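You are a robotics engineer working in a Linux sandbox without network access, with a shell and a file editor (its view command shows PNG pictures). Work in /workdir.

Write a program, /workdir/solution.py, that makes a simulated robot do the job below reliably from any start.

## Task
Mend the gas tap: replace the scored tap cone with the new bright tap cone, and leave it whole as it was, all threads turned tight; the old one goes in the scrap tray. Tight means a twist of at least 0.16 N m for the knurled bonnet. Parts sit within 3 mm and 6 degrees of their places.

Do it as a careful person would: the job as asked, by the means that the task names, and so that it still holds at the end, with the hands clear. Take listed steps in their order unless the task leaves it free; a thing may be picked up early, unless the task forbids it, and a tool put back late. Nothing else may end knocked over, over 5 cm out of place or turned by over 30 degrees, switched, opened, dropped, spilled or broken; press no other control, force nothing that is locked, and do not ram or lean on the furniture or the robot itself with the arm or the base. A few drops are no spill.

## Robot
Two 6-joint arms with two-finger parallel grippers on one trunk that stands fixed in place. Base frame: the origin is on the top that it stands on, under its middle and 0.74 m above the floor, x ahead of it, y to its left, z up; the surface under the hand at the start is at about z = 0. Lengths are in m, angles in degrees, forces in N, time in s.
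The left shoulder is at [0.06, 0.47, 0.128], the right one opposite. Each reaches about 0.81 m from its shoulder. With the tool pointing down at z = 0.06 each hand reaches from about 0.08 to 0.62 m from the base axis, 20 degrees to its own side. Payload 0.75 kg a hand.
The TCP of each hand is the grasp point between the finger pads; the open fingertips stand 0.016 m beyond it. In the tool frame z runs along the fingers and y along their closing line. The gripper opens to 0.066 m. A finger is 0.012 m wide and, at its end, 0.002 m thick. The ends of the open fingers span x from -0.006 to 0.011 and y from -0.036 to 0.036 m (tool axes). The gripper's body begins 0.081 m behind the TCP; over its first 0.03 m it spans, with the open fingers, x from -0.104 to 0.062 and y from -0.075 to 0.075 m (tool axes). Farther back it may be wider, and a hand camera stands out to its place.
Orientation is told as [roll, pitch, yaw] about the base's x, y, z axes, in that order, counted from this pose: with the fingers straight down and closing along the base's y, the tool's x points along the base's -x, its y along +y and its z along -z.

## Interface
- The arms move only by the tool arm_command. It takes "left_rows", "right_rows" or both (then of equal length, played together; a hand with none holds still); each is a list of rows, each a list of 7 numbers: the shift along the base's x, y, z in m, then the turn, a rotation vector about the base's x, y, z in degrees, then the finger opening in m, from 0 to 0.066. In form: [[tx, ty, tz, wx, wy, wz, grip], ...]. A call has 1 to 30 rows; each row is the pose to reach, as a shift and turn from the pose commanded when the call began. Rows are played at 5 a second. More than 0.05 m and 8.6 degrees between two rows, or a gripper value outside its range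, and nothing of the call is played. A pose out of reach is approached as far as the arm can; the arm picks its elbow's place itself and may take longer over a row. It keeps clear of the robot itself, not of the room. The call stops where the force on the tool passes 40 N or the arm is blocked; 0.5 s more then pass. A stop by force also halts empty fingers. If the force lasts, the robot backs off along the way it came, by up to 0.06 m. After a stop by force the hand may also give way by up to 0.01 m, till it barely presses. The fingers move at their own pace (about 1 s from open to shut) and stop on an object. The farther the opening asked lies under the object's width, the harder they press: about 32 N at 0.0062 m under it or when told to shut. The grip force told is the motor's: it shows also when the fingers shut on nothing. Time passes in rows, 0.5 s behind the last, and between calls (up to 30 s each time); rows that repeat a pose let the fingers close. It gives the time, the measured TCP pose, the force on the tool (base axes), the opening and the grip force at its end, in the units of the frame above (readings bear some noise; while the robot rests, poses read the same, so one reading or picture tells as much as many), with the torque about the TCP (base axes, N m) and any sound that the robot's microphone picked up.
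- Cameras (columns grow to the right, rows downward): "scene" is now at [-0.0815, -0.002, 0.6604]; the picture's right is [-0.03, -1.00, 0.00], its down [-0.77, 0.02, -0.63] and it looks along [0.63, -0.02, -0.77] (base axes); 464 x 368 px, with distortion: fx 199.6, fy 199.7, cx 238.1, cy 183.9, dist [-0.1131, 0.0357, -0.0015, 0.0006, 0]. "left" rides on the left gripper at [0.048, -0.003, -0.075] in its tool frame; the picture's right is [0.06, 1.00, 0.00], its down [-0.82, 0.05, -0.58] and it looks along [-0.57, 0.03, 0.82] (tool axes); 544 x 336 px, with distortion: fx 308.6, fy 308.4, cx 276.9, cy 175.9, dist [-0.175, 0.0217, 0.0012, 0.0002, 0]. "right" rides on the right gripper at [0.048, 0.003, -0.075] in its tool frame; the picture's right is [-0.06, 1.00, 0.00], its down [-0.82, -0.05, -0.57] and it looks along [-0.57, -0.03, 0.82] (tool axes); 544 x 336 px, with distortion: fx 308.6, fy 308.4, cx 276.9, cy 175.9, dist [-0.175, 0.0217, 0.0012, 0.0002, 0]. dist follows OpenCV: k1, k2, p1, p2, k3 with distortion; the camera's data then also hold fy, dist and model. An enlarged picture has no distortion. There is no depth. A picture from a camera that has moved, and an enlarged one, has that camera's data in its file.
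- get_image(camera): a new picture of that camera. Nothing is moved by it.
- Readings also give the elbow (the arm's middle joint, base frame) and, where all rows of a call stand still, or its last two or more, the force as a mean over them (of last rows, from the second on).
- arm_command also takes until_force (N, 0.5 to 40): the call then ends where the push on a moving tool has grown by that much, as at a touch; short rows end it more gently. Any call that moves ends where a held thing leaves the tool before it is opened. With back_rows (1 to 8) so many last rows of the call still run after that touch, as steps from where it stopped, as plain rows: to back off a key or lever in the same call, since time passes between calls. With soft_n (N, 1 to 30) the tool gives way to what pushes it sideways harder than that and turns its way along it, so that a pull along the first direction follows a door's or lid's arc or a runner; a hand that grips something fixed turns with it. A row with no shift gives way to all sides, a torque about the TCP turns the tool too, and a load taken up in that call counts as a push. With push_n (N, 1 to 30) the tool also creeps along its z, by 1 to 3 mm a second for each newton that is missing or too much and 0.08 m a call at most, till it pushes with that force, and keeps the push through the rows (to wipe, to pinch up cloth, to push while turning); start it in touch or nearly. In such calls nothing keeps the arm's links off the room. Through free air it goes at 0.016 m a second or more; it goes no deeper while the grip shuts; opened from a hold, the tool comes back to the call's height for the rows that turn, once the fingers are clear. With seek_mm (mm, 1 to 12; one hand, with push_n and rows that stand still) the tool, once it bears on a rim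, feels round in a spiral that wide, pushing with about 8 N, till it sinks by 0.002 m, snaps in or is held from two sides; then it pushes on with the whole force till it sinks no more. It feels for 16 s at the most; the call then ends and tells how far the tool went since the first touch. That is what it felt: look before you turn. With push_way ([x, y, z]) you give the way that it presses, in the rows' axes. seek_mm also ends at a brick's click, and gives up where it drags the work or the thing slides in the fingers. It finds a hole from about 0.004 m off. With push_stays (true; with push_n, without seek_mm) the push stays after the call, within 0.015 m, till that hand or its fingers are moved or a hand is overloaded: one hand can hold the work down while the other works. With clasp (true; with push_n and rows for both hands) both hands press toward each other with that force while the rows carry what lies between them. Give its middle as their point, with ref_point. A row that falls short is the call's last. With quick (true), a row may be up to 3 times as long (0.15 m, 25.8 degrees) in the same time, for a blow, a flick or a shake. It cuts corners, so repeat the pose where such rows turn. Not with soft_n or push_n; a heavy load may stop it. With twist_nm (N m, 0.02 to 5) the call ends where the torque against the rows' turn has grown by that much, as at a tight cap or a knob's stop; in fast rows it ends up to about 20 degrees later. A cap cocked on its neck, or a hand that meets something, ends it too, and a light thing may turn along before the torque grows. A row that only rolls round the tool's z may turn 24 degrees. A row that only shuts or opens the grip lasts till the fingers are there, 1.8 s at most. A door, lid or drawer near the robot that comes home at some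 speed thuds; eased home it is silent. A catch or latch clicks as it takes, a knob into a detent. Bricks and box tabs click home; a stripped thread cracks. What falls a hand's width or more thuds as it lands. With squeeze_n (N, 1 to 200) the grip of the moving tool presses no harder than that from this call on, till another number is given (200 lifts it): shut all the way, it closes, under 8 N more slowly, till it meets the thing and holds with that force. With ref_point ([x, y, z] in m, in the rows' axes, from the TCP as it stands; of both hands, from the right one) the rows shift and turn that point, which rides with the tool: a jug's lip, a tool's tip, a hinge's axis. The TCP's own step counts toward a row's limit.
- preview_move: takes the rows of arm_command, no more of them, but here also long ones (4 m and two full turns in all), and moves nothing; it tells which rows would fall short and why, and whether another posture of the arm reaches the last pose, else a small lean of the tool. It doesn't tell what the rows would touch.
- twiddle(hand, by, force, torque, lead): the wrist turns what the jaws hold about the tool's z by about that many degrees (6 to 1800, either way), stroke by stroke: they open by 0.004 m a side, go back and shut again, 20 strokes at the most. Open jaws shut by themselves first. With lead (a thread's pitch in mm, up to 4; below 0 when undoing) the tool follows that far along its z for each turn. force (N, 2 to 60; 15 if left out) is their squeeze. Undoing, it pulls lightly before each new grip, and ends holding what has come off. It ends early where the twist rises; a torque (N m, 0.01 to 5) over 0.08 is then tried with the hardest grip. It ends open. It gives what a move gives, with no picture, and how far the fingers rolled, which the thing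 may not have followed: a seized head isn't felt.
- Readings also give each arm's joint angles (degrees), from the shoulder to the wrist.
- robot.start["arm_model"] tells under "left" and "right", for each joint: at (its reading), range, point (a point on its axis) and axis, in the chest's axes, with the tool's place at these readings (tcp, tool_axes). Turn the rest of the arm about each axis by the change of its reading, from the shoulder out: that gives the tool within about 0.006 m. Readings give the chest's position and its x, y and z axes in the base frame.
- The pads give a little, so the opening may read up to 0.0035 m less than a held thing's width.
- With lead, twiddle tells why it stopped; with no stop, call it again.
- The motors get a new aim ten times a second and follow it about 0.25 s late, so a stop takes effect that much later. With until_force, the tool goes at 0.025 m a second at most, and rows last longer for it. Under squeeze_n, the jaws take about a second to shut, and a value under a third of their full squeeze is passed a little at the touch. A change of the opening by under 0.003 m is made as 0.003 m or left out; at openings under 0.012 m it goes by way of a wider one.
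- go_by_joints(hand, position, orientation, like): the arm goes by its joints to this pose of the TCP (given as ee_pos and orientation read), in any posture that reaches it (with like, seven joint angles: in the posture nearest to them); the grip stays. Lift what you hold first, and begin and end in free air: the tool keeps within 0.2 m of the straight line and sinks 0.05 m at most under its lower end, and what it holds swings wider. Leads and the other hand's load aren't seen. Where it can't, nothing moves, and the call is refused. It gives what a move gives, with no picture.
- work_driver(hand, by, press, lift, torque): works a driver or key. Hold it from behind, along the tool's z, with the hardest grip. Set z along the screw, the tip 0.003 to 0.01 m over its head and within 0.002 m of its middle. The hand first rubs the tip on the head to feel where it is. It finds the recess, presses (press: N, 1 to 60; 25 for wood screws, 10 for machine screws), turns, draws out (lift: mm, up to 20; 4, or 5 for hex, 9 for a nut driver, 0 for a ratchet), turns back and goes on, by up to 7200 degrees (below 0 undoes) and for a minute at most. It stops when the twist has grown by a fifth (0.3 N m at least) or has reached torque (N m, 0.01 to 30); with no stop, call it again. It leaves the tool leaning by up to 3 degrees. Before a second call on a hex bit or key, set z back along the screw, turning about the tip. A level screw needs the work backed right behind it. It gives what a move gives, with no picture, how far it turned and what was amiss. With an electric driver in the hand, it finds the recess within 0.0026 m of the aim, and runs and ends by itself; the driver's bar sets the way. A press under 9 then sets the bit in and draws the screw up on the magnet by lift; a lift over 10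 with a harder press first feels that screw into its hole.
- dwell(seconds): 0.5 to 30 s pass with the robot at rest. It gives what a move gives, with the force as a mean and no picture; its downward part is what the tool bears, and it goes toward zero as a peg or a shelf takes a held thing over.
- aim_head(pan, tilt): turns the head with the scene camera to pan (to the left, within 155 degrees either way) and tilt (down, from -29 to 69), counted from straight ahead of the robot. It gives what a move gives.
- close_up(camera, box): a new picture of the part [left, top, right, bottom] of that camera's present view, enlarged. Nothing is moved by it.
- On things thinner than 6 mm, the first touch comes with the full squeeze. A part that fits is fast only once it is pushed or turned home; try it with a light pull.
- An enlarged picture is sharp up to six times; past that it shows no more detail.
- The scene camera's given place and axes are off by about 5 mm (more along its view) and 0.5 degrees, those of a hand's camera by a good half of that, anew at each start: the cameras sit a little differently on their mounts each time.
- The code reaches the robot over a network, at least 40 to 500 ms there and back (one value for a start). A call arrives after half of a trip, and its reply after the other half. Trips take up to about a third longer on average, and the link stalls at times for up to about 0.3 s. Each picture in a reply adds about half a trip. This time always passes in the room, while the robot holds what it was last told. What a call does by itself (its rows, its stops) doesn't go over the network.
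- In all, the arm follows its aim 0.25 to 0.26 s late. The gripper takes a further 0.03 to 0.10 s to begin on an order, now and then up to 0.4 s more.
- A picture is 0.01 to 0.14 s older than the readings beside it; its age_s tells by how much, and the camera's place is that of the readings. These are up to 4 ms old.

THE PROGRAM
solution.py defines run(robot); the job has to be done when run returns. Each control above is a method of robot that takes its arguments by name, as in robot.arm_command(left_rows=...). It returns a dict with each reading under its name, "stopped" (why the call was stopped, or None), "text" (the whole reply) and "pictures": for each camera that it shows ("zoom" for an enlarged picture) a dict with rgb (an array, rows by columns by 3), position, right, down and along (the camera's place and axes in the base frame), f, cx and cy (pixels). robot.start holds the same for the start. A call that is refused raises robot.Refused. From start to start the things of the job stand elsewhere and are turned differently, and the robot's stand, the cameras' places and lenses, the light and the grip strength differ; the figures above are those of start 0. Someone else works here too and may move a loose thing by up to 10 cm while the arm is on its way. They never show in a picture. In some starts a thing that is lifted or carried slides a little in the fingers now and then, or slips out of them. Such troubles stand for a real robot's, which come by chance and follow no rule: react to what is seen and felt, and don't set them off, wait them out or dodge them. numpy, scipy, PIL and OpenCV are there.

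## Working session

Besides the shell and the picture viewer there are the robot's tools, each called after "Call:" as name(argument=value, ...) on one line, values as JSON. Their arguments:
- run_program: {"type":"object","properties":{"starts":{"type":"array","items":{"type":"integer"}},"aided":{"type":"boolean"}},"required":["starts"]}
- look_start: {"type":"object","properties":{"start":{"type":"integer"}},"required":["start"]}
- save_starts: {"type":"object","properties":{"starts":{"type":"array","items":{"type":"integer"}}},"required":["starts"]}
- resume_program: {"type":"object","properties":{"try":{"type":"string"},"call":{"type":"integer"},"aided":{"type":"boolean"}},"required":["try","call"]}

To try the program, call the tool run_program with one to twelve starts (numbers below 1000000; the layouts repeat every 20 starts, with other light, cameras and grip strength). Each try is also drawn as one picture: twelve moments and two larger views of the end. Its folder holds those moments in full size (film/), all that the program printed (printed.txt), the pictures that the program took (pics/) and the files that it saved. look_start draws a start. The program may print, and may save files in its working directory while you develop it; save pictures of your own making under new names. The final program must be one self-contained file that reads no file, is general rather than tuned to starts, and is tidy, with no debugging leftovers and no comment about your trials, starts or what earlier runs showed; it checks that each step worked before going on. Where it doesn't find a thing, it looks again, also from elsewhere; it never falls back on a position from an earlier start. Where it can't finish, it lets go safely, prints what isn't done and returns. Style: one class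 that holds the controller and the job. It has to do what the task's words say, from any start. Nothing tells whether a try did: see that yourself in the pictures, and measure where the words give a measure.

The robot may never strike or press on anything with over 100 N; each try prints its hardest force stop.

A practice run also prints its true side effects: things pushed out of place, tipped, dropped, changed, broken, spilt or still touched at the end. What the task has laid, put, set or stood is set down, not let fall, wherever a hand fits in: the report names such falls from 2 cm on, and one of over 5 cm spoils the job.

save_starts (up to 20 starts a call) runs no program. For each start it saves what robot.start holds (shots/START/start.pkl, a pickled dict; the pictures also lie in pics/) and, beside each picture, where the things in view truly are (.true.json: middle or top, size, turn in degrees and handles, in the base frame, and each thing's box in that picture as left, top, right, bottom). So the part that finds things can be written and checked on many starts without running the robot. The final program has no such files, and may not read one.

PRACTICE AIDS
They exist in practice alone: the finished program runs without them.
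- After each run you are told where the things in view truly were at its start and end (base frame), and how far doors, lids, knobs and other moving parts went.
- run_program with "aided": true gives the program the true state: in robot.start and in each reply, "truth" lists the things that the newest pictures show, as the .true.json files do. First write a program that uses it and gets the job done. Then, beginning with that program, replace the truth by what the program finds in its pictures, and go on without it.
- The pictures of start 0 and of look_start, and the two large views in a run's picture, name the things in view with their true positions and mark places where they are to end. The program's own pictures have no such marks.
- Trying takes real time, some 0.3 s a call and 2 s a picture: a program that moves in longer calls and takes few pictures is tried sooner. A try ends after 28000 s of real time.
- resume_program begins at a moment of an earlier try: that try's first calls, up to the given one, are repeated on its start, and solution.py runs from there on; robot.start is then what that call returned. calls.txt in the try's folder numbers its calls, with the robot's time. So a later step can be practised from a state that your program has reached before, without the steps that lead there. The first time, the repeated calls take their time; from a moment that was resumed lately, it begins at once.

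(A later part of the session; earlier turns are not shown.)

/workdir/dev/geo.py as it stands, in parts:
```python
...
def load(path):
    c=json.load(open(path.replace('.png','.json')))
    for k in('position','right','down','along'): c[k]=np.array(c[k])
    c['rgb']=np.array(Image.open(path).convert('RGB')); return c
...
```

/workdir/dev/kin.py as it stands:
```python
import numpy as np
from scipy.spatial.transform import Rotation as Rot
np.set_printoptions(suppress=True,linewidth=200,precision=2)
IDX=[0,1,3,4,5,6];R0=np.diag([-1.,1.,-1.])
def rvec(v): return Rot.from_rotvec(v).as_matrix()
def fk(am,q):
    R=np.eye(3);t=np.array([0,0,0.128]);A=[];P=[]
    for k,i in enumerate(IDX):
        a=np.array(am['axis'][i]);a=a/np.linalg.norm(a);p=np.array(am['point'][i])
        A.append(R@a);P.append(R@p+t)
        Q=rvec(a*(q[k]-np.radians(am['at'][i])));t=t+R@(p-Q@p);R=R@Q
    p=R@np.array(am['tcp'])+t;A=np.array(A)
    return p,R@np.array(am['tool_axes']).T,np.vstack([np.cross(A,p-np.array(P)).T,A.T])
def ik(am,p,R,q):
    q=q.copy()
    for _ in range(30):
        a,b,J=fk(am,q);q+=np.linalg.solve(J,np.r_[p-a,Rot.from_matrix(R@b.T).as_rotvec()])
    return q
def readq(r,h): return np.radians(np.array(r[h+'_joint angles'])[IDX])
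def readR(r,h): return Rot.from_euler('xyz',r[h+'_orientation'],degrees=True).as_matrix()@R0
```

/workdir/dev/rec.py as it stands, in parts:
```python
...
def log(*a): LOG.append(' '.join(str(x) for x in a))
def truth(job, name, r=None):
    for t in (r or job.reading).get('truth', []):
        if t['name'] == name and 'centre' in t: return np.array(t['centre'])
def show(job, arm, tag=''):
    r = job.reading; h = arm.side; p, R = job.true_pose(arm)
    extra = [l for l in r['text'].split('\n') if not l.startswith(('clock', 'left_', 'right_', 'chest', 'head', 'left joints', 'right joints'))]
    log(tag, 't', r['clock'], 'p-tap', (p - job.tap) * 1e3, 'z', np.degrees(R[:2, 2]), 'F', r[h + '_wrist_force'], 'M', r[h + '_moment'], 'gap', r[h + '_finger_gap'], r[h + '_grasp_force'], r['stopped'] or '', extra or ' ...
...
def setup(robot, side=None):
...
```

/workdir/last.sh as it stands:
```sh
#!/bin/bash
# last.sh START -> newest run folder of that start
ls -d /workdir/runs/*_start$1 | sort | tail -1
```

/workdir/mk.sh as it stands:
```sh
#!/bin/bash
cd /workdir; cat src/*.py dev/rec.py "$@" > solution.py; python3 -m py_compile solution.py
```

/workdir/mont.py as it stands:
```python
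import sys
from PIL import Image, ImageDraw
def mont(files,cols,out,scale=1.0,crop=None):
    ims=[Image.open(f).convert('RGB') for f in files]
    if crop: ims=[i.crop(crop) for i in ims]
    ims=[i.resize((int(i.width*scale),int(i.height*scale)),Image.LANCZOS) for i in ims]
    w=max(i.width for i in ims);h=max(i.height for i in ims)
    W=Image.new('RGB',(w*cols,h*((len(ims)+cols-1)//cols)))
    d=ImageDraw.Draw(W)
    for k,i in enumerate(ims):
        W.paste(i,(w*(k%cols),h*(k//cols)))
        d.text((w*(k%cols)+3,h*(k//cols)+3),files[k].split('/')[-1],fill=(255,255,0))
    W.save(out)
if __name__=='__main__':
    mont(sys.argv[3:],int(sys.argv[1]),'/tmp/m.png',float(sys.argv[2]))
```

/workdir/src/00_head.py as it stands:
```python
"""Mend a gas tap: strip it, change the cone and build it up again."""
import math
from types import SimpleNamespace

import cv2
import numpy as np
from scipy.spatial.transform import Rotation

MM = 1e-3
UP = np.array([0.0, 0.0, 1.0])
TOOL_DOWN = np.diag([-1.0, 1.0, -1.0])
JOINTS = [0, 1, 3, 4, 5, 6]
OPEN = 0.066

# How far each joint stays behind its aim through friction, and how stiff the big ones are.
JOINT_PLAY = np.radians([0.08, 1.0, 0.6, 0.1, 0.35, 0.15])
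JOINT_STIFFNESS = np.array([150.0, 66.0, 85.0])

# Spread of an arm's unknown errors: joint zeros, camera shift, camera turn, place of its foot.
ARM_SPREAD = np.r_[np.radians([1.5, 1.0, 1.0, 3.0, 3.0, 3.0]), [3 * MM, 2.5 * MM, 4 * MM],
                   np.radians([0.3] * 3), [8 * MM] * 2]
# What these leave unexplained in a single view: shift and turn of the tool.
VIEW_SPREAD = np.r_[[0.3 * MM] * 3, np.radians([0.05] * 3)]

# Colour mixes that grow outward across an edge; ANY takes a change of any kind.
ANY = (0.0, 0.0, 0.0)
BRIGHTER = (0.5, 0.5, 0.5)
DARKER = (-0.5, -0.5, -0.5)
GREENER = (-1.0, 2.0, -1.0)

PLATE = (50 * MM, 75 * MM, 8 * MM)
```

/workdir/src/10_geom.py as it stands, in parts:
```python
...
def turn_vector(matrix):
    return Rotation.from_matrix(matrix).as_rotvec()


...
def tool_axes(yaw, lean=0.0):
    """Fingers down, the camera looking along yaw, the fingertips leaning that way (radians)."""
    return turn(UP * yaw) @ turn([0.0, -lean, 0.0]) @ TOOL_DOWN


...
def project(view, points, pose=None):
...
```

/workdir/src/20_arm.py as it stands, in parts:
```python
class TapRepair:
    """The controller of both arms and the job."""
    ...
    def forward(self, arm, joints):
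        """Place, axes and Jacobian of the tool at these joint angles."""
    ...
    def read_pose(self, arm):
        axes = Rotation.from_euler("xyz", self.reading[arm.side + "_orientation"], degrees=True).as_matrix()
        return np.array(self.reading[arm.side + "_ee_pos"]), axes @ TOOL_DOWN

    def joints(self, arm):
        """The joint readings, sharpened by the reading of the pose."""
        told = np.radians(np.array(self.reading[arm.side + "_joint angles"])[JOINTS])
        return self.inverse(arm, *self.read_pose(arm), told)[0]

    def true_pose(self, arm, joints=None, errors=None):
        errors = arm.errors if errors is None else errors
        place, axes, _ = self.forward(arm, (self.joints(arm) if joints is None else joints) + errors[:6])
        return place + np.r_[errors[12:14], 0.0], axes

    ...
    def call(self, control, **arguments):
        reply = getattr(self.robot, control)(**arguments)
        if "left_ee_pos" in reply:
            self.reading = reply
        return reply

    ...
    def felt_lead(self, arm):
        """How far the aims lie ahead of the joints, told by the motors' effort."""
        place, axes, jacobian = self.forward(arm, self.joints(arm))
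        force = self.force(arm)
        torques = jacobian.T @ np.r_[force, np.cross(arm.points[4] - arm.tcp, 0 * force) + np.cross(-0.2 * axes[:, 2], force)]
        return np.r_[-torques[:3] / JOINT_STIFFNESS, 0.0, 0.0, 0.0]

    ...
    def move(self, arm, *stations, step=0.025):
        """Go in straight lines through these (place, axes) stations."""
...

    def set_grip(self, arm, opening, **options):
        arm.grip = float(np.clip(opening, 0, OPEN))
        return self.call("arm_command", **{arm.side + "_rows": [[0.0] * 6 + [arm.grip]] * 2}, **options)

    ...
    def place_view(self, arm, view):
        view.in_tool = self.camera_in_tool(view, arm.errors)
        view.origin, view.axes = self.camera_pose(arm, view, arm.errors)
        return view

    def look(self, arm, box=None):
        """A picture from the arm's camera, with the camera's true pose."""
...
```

```bash
cd /workdir/dev; cat > idplot.py <<'E'
from kin import *
import pickle,sys
import matplotlib; matplotlib.use('Agg'); import matplotlib.pyplot as plt
E
python3 -c "import matplotlib; print(matplotlib.__version__)"; cat > idtab.py <<'E'
from kin import *
import pickle,sys
def series(run,h):
    L=pickle.load(open(run+'/calls.pkl','rb'));st=L[0][2];am=st['arm_model'][h]
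    p=np.array(st[h+'_ee_pos']);R=R0.copy();out=[]
    for name,k,r in L[1:]:
        if name!='arm_command' or h+'_rows' not in k: continue
        row=np.array(k[h+'_rows'][-1]);p=p+row[:3];R=rvec(np.radians(row[3:6]))@R
        q=readq(r,h);qm=ik(am,np.array(r[h+'_ee_pos']),readR(r,h),q);qc=ik(am,p,R,q)
        a,b,J=fk(am,qm);F=np.array(r[h+'_wrist_force'])
        out.append((r['clock'],np.degrees(qc),np.degrees(qm),(J.T@np.r_[F,np.cross(-.2*b[:,2],F)])[:3],len(k[h+'_rows']),row[:3]*1e3,(np.array(r[h+'_ee_pos'])-p)*1e3))
    return out
if __name__=='__main__':
    S=series(sys.argv[1],sys.argv[2])
    for a,b in zip(S,S[1:]): print('%5.1f'%b[0],b[4],'dc',' '.join('%6.2f'%x for x in b[1]-a[1]),'| lead',' '.join('%5.2f'%x for x in b[1]-b[2]),'| tau',' '.join('%5.2f'%x for x in -b[3]))
E
python3 idtab.py ../runs/008_start0 left
```

```text
  8.4 12 dc   6.70   2.67   7.61   0.23  -7.96 -50.76 | lead  0.42  0.87  1.16 -0.39 -1.69 -0.07 | tau  0.12  1.06  1.01
 11.6 8 dc   4.36  33.11 -32.99  -1.01  -0.93   4.13 | lead  0.25  0.87 -0.88 -0.45 -0.39  0.21 | tau  0.07  0.87 -1.11
 15.4 10 dc   7.95   9.03 -11.80   0.79   2.63  55.34 | lead  0.06  0.48 -0.30 -0.01 -0.80  0.12 | tau  0.18  0.68 -0.50
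 20.0 16 dc -13.87  -5.25   6.07   1.72  -1.66 -93.80 | lead  0.08 -1.79  0.81 -0.41 -1.24  0.01 | tau -0.09 -1.99  0.75
 22.7 6 dc   5.89  -4.22  16.58  -2.07 -13.38  36.26 | lead  0.37 -1.14  0.44 -0.62 -1.23  0.74 | tau  0.41 -2.01  0.96
 24.8 3 dc  -0.24   8.36 -20.11   0.72  12.68  -0.54 | lead  0.15  0.63 -0.53 -0.31 -0.62  0.10 | tau -0.35  0.44 -1.52
 27.1 4 dc   6.33   0.61  15.19   0.11 -15.09   6.51 | lead  0.35  1.06 -0.22 -0.32 -0.84  0.47 | tau -0.06  0.74  1.00
 28.5 3 dc   0.00   1.78   2.11   0.18  -3.35  -0.28 | lead  0.19  1.27 -0.32 -0.18 -0.61  0.12 | tau -0.12  1.22  1.03
 29.6 1 dc  -0.16   0.77  -0.38   0.14  -1.33  -0.20 | lead  0.02  1.22 -0.75 -0.37 -0.94  0.15 | tau -0.28  1.18  0.09
 30.7 1 dc  -0.16   0.28   1.37  -0.20  -0.65   0.25 | lead  0.08  1.27 -0.37 -0.60 -0.67  0.45 | tau  0.02  1.37  1.17
 31.9 1 dc   0.16   0.30  -0.81  -0.22  -0.64   0.09 | lead  0.26  1.27 -1.27 -0.49 -0.64  0.44 | tau  0.41  1.72 -0.31
 32.9 1 dc   0.08   0.30  -0.16   0.20  -0.62  -0.21 | lead  0.35  1.11 -1.20 -0.49 -0.82  0.35 | tau  0.00  1.27 -1.12
 34.0 1 dc   0.10  -1.64   0.81  -0.20   0.64   0.21 | lead  0.45 -0.54 -0.36 -0.71 -0.40  0.56 | tau  0.09 -0.55  0.48
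 35.1 1 dc   0.10  -0.33   0.34  -0.10   0.15   0.09 | lead  0.40 -0.84 -0.44 -0.61 -0.27  0.52 | tau  0.05 -1.60  0.10
 37.1 6 dc  -0.16  -3.28  -6.35   0.23   8.46  -0.35 | lead  0.01 -1.66 -0.81 -0.22 -0.37  0.23 | tau  0.42 -2.04 -1.48
 39.1 5 dc  -0.57 -14.65   5.33   0.28   9.62  -0.38 | lead -0.25 -1.72  1.02 -0.06 -0.93 -0.02 | tau  0.09 -2.36  0.24
 40.5 3 dc  -0.28   1.73   4.87   0.13  -4.57  -0.14 | lead  0.16  0.05  0.42 -0.38 -0.75  0.02 | tau -0.14  0.27  1.22
 41.6 1 dc   0.42   0.68   1.22  -0.32  -1.48   0.23 | lead  0.31  0.72  0.45 -0.40 -1.05  0.25 | tau  0.04  0.81  1.00
 42.7 1 dc   0.14   0.64  -0.33  -0.02  -0.85   0.07 | lead  0.17  0.82  0.07 -0.31 -1.20  0.13 | tau -0.08  1.26  0.22
 43.8 1 dc  -0.16   0.26   1.48   0.21  -0.87  -0.29 | lead  0.06  0.97  0.36 -0.34 -1.16 -0.03 | tau -0.04  0.86  1.08
 44.9 1 dc  -0.09   0.31  -0.60  -0.20  -0.74  -0.04 | lead  0.07  0.96 -0.37 -0.54 -1.25  0.04 | tau  0.05  1.12 -0.64
 46.0 1 dc   0.09  -0.12  -0.28  -0.14  -0.05   0.30 | lead  0.22  0.70 -0.40 -0.46 -1.24  0.36 | tau  0.08  1.15 -1.01
 47.0 1 dc   0.07  -1.42  -0.02   0.20   0.21   0.08 | lead  0.28 -0.68 -0.35 -0.26 -0.94  0.42 | tau  0.20 -0.77 -1.36
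 49.1 6 dc   0.05  -1.93  -7.78   0.10   9.74   0.00 | lead  0.13 -1.59 -0.32 -0.16 -0.72  0.02 | tau  0.37 -1.98 -1.32
 50.6 3 dc  -2.67   6.11   4.18   0.14  -8.33  -2.82 | lead -0.21  0.73  0.67 -0.21 -1.42 -0.16 | tau -0.13  1.48  1.36
 52.0 3 dc  -0.29   1.29   2.71  -0.20  -3.70  -0.17 | lead -0.04  0.93  0.39 -0.44 -1.05  0.34 | tau  0.10  1.16  0.93
 53.1 1 dc   0.17   0.62   1.00  -0.15  -1.43   0.50 | lead  0.25  1.08  0.19 -0.60 -1.00  0.79 | tau -0.27  1.44  1.40
 54.1 1 dc   0.28   0.36  -0.70  -0.16  -0.71   0.45 | lead  0.36  0.76 -0.45 -0.55 -1.27  0.52 | tau  0.25  0.56 -0.60
 55.2 1 dc   0.11  -1.04   1.45   0.20  -0.72  -0.29 | lead  0.28 -0.23  0.30 -0.25 -1.13  0.23 | tau -0.38 -0.29  1.12
 56.3 1 dc  -0.16   1.31   0.12   0.16  -0.70  -0.28 | lead  0.12  1.09 -0.01 -0.40 -0.90  0.06 | tau -0.28  0.89  0.96
 57.5 1 dc  -0.08   0.19  -0.85  -0.20   0.70  -0.17 | lead  0.08  0.97 -0.86 -0.61 -0.50  0.03 | tau  0.11  0.79 -1.46
 58.6 1 dc  -0.03  -1.31  -0.40  -0.17   0.20  -0.02 | lead  0.08 -0.40 -0.57 -0.35 -0.83  0.29 | tau -0.15 -0.53 -1.29
 60.5 5 dc  -0.00  -3.00  -6.66   0.27   8.98   0.23 | lead  0.10 -1.36 -0.70 -0.14 -0.43  0.40 | tau  0.11 -2.03 -1.51
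 62.0 3 dc  -2.26   4.47   9.81   0.25 -12.16  -2.40 | lead  0.17  1.03  0.13 -0.28 -1.18  0.59 | tau -0.13  0.86  0.99
 63.5 3 dc   0.16   2.02   2.02  -0.21  -3.51   0.49 | lead  0.36  1.14 -0.18 -0.53 -0.65  0.73 | tau  0.02  1.25  1.19
 64.5 1 dc   0.13   0.77   0.30  -0.24  -1.39   0.13 | lead  0.20  1.13 -0.00 -0.46 -1.00  0.46 | tau  0.30  0.90  1.20
 65.6 1 dc  -0.16   0.33   0.78   0.20  -0.69  -0.30 | lead  0.01  1.15 -0.15 -0.26 -0.65  0.15 | tau  0.18  1.45  1.20
 66.7 1 dc  -0.19   0.35  -0.85   0.08  -0.70  -0.29 | lead  0.08  1.09 -0.96 -0.41 -1.08  0.33 | tau  0.24  1.37 -1.14
 67.8 1 dc   0.16   0.35   0.61  -0.21  -0.68   0.31 | lead  0.22  1.05 -0.29 -0.53 -0.84  0.60 | tau -0.09  1.49  0.41
 68.9 1 dc   0.05  -1.17   0.55  -0.07   0.70   0.13 | lead  0.24 -0.17  0.02 -0.59 -0.25  0.70 | tau -0.05 -0.82  0.68
 70.0 1 dc   0.02  -0.66  -1.01  -0.06   0.22   0.10 | lead  0.30 -0.73 -1.06 -0.62 -0.56  0.81 | tau  0.20 -1.78 -1.62
 72.1 6 dc   0.06  -3.92  -5.14   0.00   8.70   0.03 | lead  0.32 -1.65 -0.35 -0.52 -0.90  0.68 | tau  0.21 -1.96 -1.44
 74.0 5 dc   5.37  12.01 -28.24   0.08  17.41   5.21 | lead  0.40  0.60 -0.74 -0.37 -0.47  0.54 | tau  0.06  0.53 -1.43
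 75.5 3 dc   0.10   0.19   4.71   0.15  -4.41  -0.20 | lead  0.21  0.58 -0.12 -0.22 -0.48  0.04 | tau  0.34  0.50  1.05
 76.5 1 dc  -0.19   0.19   1.28   0.15  -1.45  -0.32 | lead  0.05  0.75 -0.20 -0.17 -0.43 -0.21 | tau -0.03  0.81  1.07
 77.6 1 dc  -0.15   0.30   0.62   0.05  -0.71  -0.25 | lead -0.04  0.97 -0.28 -0.12 -0.39  0.11 | tau -0.06  0.91  0.75
 78.7 1 dc  -0.09   0.35   0.59   0.03  -0.70   0.33 | lead -0.13  0.88  0.02 -0.12 -0.85  0.36 | tau -0.33  1.10  1.03
 79.8 1 dc  -0.09   0.08   0.60   0.00  -0.71   0.24 | lead  0.07  0.91 -0.27 -0.22 -0.51  0.53 | tau -0.23  0.97  1.20
 80.9 1 dc   0.19   0.02  -1.21  -0.20   0.70   0.15 | lead  0.16  0.67 -0.86 -0.33 -0.37  0.15 | tau -0.15  0.68 -1.38
 81.9 1 dc   0.09  -1.83   1.20   0.03  -0.69  -0.37 | lead  0.24 -1.18  0.26 -0.29 -0.87 -0.02 | tau -0.14 -1.31  0.92
 84.0 6 dc   0.08  -1.08  -9.26   0.09   9.80  -0.21 | lead  0.18 -1.88 -0.35 -0.31 -0.50 -0.08 | tau -0.04 -1.51 -1.08Traceback (most recent call last):
  File "<string>", line 1, in <module>
    import matplotlib; print(matplotlib.__version__)
    ^^^^^^^^^^^^^^^^^
ModuleNotFoundError: No module named 'matplotlib'
```

```bash
cd /workdir; cat > dev/e5.py <<'E'
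def experiment(robot):
    job = TapRepair(robot); job.tap = truth(job, 'tap knob') * [1, 1, 0]
    job.move(job.arms['right'], (np.array([0.22, -0.3, 0.26]), tool_axes(0)))
    arm = job.arms['left']; yaw = math.radians(-57); R = tool_axes(yaw); B = TOOL_DOWN @ R.T
    P = job.tap + [-0.07, 0.09, 0.15]
    def series(tag, rows, n, alt=False, **k):
        job.move(arm, (P + 0.05 * UP, R)); job.move(arm, (P, R))
        job.call('dwell', seconds=1); ps = [job.read_pose(arm)[0]]
        for i in range(n):
            s = (-1) ** i if alt else 1
            job.call('arm_command', left_rows=[(B.T @ np.array(r) * 1e-3 * s).tolist() + [0, 0, 0, OPEN] for r in rows], **k); ps.append(job.read_pose(arm)[0])
        d = np.diff(ps, axis=0) @ B.T * 1e3
        log(tag, job.reading['stopped'], 't', job.reading['clock'])
        for a in range(3): log('   ', 'rlz'[a], ' '.join('%5.1f' % x for x in d[:, a]))
        arm.lead = job.felt_lead(arm)
    series('lat .05', [[0, .05, 0]], 10)
    series('lat .5', [[0, .5, 0]], 14)
    series('lat .5 alt', [[0, .5, 0]], 10, True)
    series('lat 2', [[0, 2, 0]], 10)
    series('rad .5', [[.5, 0, 0]], 14)
    series('rad -.5', [[-.5, 0, 0]], 14)
    series('z 1', [[0, 0, -1]], 12)
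    series('z 3', [[0, 0, -3]], 12)
    series('z 10', [[0, 0, -10]], 9)
    series('z 10 slow', [[0, 0, -k] for k in range(1, 11)], 9)
    series('z 10 until', [[0, 0, -10]], 9, until_force=10)
    series('push', [[0, 0, 0]] * 2, 6, push_n=3)
E
./mk.sh dev/e5.py
```

```text
(no output)
```

Call:
run_program(starts=[0], aided=true)

```text
start 0: the program ran to its end; ended at 221 s after 166 calls; force stops 0; side effects: none; picture: runs/009_start0/film.png
truly, at the start (base frame, m): bright tap cone middle [0.42, 0.033, 0.024], turned -86.0 degrees; knurled bonnet middle [0.33, 0.05, 0.079], turned -90.0 degrees; tap knob middle [0.33, 0.05, 0.127], turned -90.0 degrees; scrap tray top [0.313, -0.21, 0.006], turned -57.0 degrees; scrap tray middle [0.313, -0.21, 0.018], turned -57.0 degrees; leaflet middle [0.564, 0.106, 0.133], turned -92.0 degrees
truly, at the end (base frame, m): bright tap cone middle [0.42, 0.033, 0.024], turned -86.0 degrees; knurled bonnet middle [0.33, 0.05, 0.079], turned -90.0 degrees; tap knob middle [0.33, 0.05, 0.127], turned -90.0 degrees; scrap tray top [0.313, -0.21, 0.006], turned -57.0 degrees; scrap tray middle [0.313, -0.21, 0.018], turned -57.0 degrees; leaflet middle [0.564, 0.106, 0.133], turned -92.0 degrees
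```

```bash
cd /workdir; cat $(./last.sh 0)/log.txt
```

```text
lat .05 None t 19.9
    r  -0.1  -0.3  -0.1   0.0  -0.1  -0.1   0.1  -0.1   0.0  -0.1
    l  -0.0  -0.1  -0.1   0.0  -0.0  -0.1   0.1  -0.1   0.0  -0.0
    z  -0.4  -0.1  -0.3  -0.4  -0.2  -0.3  -0.3  -0.2  -0.2  -0.1
lat .5 None t 39.7
    r   0.1  -0.3  -0.2  -0.2  -0.1  -0.2  -0.0  -0.2  -0.1   0.2  -0.1  -0.0  -0.2  -0.0
    l   0.2  -0.1   0.0  -0.2   0.1   0.1   1.4   0.1   0.1   1.0   0.1   0.4   0.2   1.2
    z  -0.6  -0.7  -0.4  -0.5  -0.3  -0.2  -0.3  -0.3  -0.2   0.0  -0.2  -0.1  -0.2  -0.1
lat .5 alt None t 54.9
    r  -0.1   0.5   0.0   0.1  -0.1   0.2  -0.1   0.1   0.0   0.0
    l  -0.0  -0.2   0.0   0.1   0.3   0.3   0.1   0.1   0.0   0.0
    z  -0.3  -1.5  -0.2  -0.2  -0.1  -0.3  -0.1  -0.1  -0.2  -0.1
lat 2 None t 70.3
    r  -0.8   0.0  -0.1   0.0   0.1  -0.2  -0.1   0.1  -0.4  -0.1
    l   1.3   1.9   1.1   2.6   2.7   1.6   2.9   1.2   1.8   2.4
    z  -1.1   0.0  -0.5  -0.2  -0.5   0.1  -0.4  -0.1  -0.3   0.0
rad .5 None t 90.0
    r  -0.2  -0.1   0.1   0.0   0.2   0.3   0.2   0.6   0.3   0.3   0.6   0.3   0.9   0.6
    l   0.0   0.1   0.1   0.0   0.3   0.1   0.1  -0.2   0.1   0.1   0.1   0.1   0.1   0.1
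    z  -0.4  -0.6  -0.5   0.0  -1.4   0.1   0.1  -1.0   0.2   0.2   0.2   0.2   0.2  -0.7
rad -.5 None t 109.6
    r  -0.1  -0.3  -0.3  -0.6  -0.2  -1.4   0.0  -0.3  -0.3  -0.4  -0.4  -1.4  -0.2  -0.7
    l  -0.0  -0.1  -0.1   0.2   0.0  -0.2   0.0   0.2  -0.1  -0.1  -0.0   0.3   0.0  -0.2
    z  -0.4  -1.3  -0.4  -0.4  -0.4  -1.6  -0.4  -0.5  -0.3  -0.4  -0.4  -1.7  -0.2  -0.8
z 1 None t 127.1
    r   0.1   0.1   0.2  -0.1  -0.3   0.5  -0.4   0.1  -0.1  -0.2   0.7  -0.3
    l   0.2   0.1  -0.1   0.3  -0.1   0.2   0.1  -0.4   0.6  -0.3  -0.1   0.1
    z  -0.9  -0.6  -1.0  -1.0  -1.2  -0.8  -1.2  -0.9  -0.8  -1.3  -1.3  -0.7
z 3 None t 144.7
    r   0.3  -0.1  -0.3  -0.3   0.8   0.4  -0.8  -0.3   0.7  -0.5   0.1  -0.2
    l   0.1  -0.2  -0.1   0.1  -0.1  -0.1   0.0  -0.3   0.4  -0.2   0.0  -0.3
    z  -1.7  -2.2  -3.3  -2.9  -3.0  -3.1  -2.9  -3.0  -2.9  -3.0  -3.7  -2.9
z 10 None t 159.3
    r   0.7  -0.0   1.1  -0.6   0.1   0.2  -0.1   0.2  -0.1
    l   0.2  -0.2   0.1   0.3   0.4   0.1   0.1  -0.1   0.3
    z  -7.0 -10.3 -10.1  -9.4  -9.2 -10.0 -10.3  -9.5 -10.3
z 10 slow None t 190.3
    r  -0.7  -0.4   0.3   0.1   0.5   0.0  -0.4   0.0  -0.4
    l  -0.3   0.1  -0.2   0.1  -0.1   0.0   0.1  -0.1  -0.1
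    z  -9.0 -10.3  -8.4 -10.4 -10.6  -9.1 -10.6 -10.4  -9.8
z 10 until None t 207.4
    r   0.7  -0.4  -0.3  -0.3   0.6  -0.1  -0.2  -0.1   0.4
    l  -0.4   0.1  -0.1   0.2  -0.3  -0.4  -0.2  -0.3  -0.4
    z  -9.5  -9.3  -9.7 -11.0  -9.4  -9.1 -10.7 -10.0  -9.9
push None t 220.5
    r   0.6  -0.5   0.9  -0.3   0.1  -0.2
    l   0.1  -0.2   0.0   0.2  -0.3   0.1
    z  -0.7  -2.4  -0.9  -2.2  -2.2  -2.4
```

```bash
cd /workdir; python3 - <<'E'
s=open('src/20_arm.py').read()
s=s.replace('''    def set_grip(''','''    def nudge(self, arm, shift, swing=(0.0, 0.0, 0.0), step=0.01, **options):
        """Shift and turn the aim by just this much."""
        count = int(np.clip(math.ceil(np.linalg.norm(shift) / step), 1, 30))
        before = self.joints(arm)
        asked = np.linalg.lstsq(self.forward(arm, before)[2], np.r_[shift, swing], rcond=None)[0]
        rows = [np.r_[np.r_[shift, np.degrees(swing)] * k / count, arm.grip].tolist() for k in range(1, count + 1)]
        reply = self.call("arm_command", **{arm.side + "_rows": rows}, **options)
        arm.lead = self.felt_lead(arm) if reply["stopped"] else arm.lead + asked - (self.joints(arm) - before)
        return reply["stopped"]

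    def sink(self, arm, place, axes, step=5 * MM):
        """Come down onto a place in short steps, steering out what friction leaves."""
        for _ in range(40):
            now, now_axes = self.true_pose(arm)
            miss = place - now
            if miss[2] > -0.7 * MM:
                return
            miss[:2] *= 0.8
            miss[2] = max(miss[2], min(-step, miss[2] / 3))
            self.nudge(arm, miss, 0.5 * turn_vector(axes @ now_axes.T))

    def set_grip(''')
s=s.replace("np.cross(arm.points[4] - arm.tcp, 0 * force) + ","")
open('src/20_arm.py','w').write(s)
s=open('src/00_head.py').read()
s=s.replace("[0.08, 1.0, 0.6, 0.1, 0.35, 0.15]","[0.08, 0.95, 0.55, 0.03, 0.1, 0.05]")
open('src/00_head.py','w').write(s)
E
cat > dev/e6.py <<'E'
def zoom(job, arm, P, half):
    v = job.look(arm) if not hasattr(arm, 'v0') else arm.v0
    arm.v0 = v; v.joints = job.joints(arm); job.place_view(arm, v)
    u = project(v, P); c = np.clip(u, (half * 1.62, half), (544 - half * 1.62, 336 - half))
    return job.look(arm, [int(c[0] - half * 1.62), int(c[1] - half), int(c[0] + half * 1.62), int(c[1] + half)])
VIEWS = []
def keep(tag, v):
    VIEWS.append((tag, dict(vars(v), image=np.uint8(np.clip(v.image + .5, 0, 255))))); pickle.dump(VIEWS, open('views.pkl', 'wb'))
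def grab(job, arm, P, R, tag, opening=OPEN, **k):
    arm.grip = opening
    job.move(arm, (P + 0.03 * UP, R)); job.sink(arm, P, R); show(job, arm, tag + ' at')
    job.set_grip(arm, 0, **k); show(job, arm, tag + ' shut')
def put(job, arm, P, R, tag):
    p, _ = job.true_pose(arm)
    job.move(arm, (np.r_[P[:2], p[2]], R), (P + 0.03 * UP, R)); job.sink(arm, P + 0.006 * UP, R)
    for i in range(5): job.nudge(arm, -0.003 * UP); show(job, arm, tag + ' down')
    job.set_grip(arm, OPEN); show(job, arm, tag + ' open'); arm.lead = job.felt_lead(arm)
    job.move(arm, (job.true_pose(arm)[0] + 0.06 * UP, R))
def experiment(robot):
    job, arm, yaw = setup(robot); R = tool_axes(yaw); T = job.tap; u = np.array([math.cos(yaw), math.sin(yaw), 0])
    grab(job, arm, T + 0.135 * UP + 0.002 * u, R, 'knob')
    keep('knob grip', job.look(arm))
    for i in range(14):
        job.nudge(arm, 0.01 * UP); show(job, arm, 'pull')
        if job.true_pose(arm)[0][2] > 0.16: break
    keep('knob held', job.look(arm))
    put(job, arm, np.array([0.17, 0.12, 0.019]), R, 'knob')
    keep('knob parked', job.look(arm))
    job.move(arm, (np.array([0.17, 0.12, 0.2]), R), (T + 0.16 * UP - 0.03 * u, R))
    keep('spindle top', zoom(job, arm, T + 0.11 * UP, 90))
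    grab(job, arm, T + 0.1 * UP + 0.001 * u, R, 'bonnet')
    keep('bonnet grip', job.look(arm))
    job.call('twiddle', hand=arm.side, by=-360, force=30, lead=-1.5); show(job, arm, 'twiddle')
    keep('bonnet after', job.look(arm))
E
./mk.sh dev/e6.py
```

```text
(no output)
```

Call:
run_program(starts=[8], aided=true)

```text
start 8: the program ran to its end; ended at 42 s after 37 calls; force stops 0; side effects: none; picture: runs/010_start8/film.png
truly, at the start (base frame, m): bright tap cone middle [0.444, 0.187, 0.024], turned 90.0 degrees; knurled bonnet middle [0.38, 0.05, 0.079], turned -90.0 degrees; tap knob middle [0.38, 0.05, 0.127], turned -90.0 degrees; scrap tray top [0.246, -0.146, 0.006], turned -117.0 degrees; scrap tray middle [0.246, -0.146, 0.018], turned -117.0 degrees; leaflet middle [0.632, 0.149, 0.133], turned -90.0 degrees
truly, at the end (base frame, m): bright tap cone middle [0.444, 0.187, 0.024], turned 90.0 degrees; tap spindle middle [0.38, 0.05, 0.106], turned -90.0 degrees; knurled bonnet middle [0.38, 0.05, 0.079], turned -90.0 degrees; tap knob middle [0.171, 0.123, 0.011], turned -89.0 degrees; scrap tray top [0.246, -0.146, 0.006], turned -117.0 degrees; scrap tray middle [0.246, -0.146, 0.018], turned -117.0 degrees; leaflet middle [0.632, 0.149, 0.133], turned -90.0 degrees
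irst:first + 28])
  File "solution.py", line 331, in follow
    reply = self.call("arm_command", **{arm.side + "_rows": rows}, **options)
  File "solution.py", line 298, in call
    reply = getattr(self.robot, control)(**arguments)
  File "solution.py", line 508, in f
    r = getattr(s.r, name)(**k); s.log.append((name, k, s.strip(r))); return r
           ~~~~~~~~~~~~^^
Refused: row 1 steps farther than a row can; nothing moved
```

```bash
cd /workdir; R=$(./last.sh 8); tail -n +7 $R/log.txt; python3 mont.py 3 1.0 $(ls $R/pics/*.png | tail -n +10)
```

```text
knob at t 23.0 p-tap [  2.43  -1.79 133.11] z [-0.5   0.72] F [6.9, -9.1, 2.6] M [0.11, 0.13, 0.01] gap 0.066 0.1  
knob shut t 24.4 p-tap [  1.12  -0.71 128.05] z [-0.82  0.99] F [-2.2, 0.9, 0.1] M [-0.15, -0.16, 0.02] gap 0.0347 25.0  
pull t 25.2 p-tap [  1.02  -0.3  136.54] z [-0.82  0.99] F [-3.2, 4.3, -4.0] M [-0.14, -0.1, -0.01] gap 0.0347 25.1  ['heard: pop']
pull t 26.0 p-tap [  1.53  -1.18 152.6 ] z [-0.47  0.51] F [-4.9, 5.4, -4.1] M [-0.11, -0.06, 0.0] gap 0.0347 24.8  
pull t 26.7 p-tap [  1.34  -1.17 167.07] z [-0.17  0.11] F [-6.7, 8.2, -5.4] M [-0.11, -0.07, -0.02] gap 0.0347 25.0  
knob down t 34.9 p-tap [-210.28   70.03   21.9 ] z [0.13 0.14] F [-0.1, -1.6, 2.5] M [0.16, 0.01, -0.03] gap 0.0347 25.1  
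knob down t 35.7 p-tap [-209.86   69.92   19.4 ] z [0.11 0.  ] F [-0.7, -2.0, 2.4] M [0.17, 0.04, 0.0] gap 0.0347 25.4  
knob down t 36.4 p-tap [-210.05   69.72   16.91] z [0.06 0.09] F [-0.2, -1.6, 3.2] M [0.15, 0.01, 0.0] gap 0.0347 25.0  
knob down t 37.2 p-tap [-210.14   69.72   16.61] z [0.06 0.09] F [-0.2, 1.7, 18.9] M [0.07, 0.35, -0.08] gap 0.0347 24.9  
knob down t 37.9 p-tap [-210.13   69.73   16.59] z [ 0.18 -0.08] F [-0.6, 5.2, 24.6] M [0.16, 0.42, -0.1] gap 0.0347 25.1  
knob open t 41.7 p-tap [-199.07   77.57   17.27] z [0.97 0.83] F [5.9, 16.7, 27.7] M [0.02, 0.63, -0.4] gap 0.0621 0.0  
Traceback (most recent call last):
  File "solution.py", line 521, in run
    try: experiment(rec)
         ~~~~~~~~~~^^^^^
  File "solution.py", line 567, in experiment
    put(job, arm, np.array([0.17, 0.12, 0.019]), R, 'knob')
    ~~~^^^^^^^^^^^^^^^^^^^^^^^^^^^^^^^^^^^^^^^^^^^^^^^^^^^^
  File "solution.py", line 558, in put
    job.move(arm, (job.true_pose(arm)[0] + 0.06 * UP, R))
    ~~~~~~~~^^^^^^^^^^^^^^^^^^^^^^^^^^^^^^^^^^^^^^^^^^^^^
  File "solution.py", line 348, in move
    stopped = self.follow(arm, poses[first:first + 28])
  File "solution.py", line 331, in follow
    reply = self.call("arm_command", **{arm.side + "_rows": rows}, **options)
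  File "solution.py", line 298, in call
    reply = getattr(self.robot, control)(**arguments)
  File "solution.py", line 508, in f
    r = getattr(s.r, name)(**k); s.log.append((name, k, s.strip(r))); return r
Refused: row 1 steps farther than a row can; nothing moved
```

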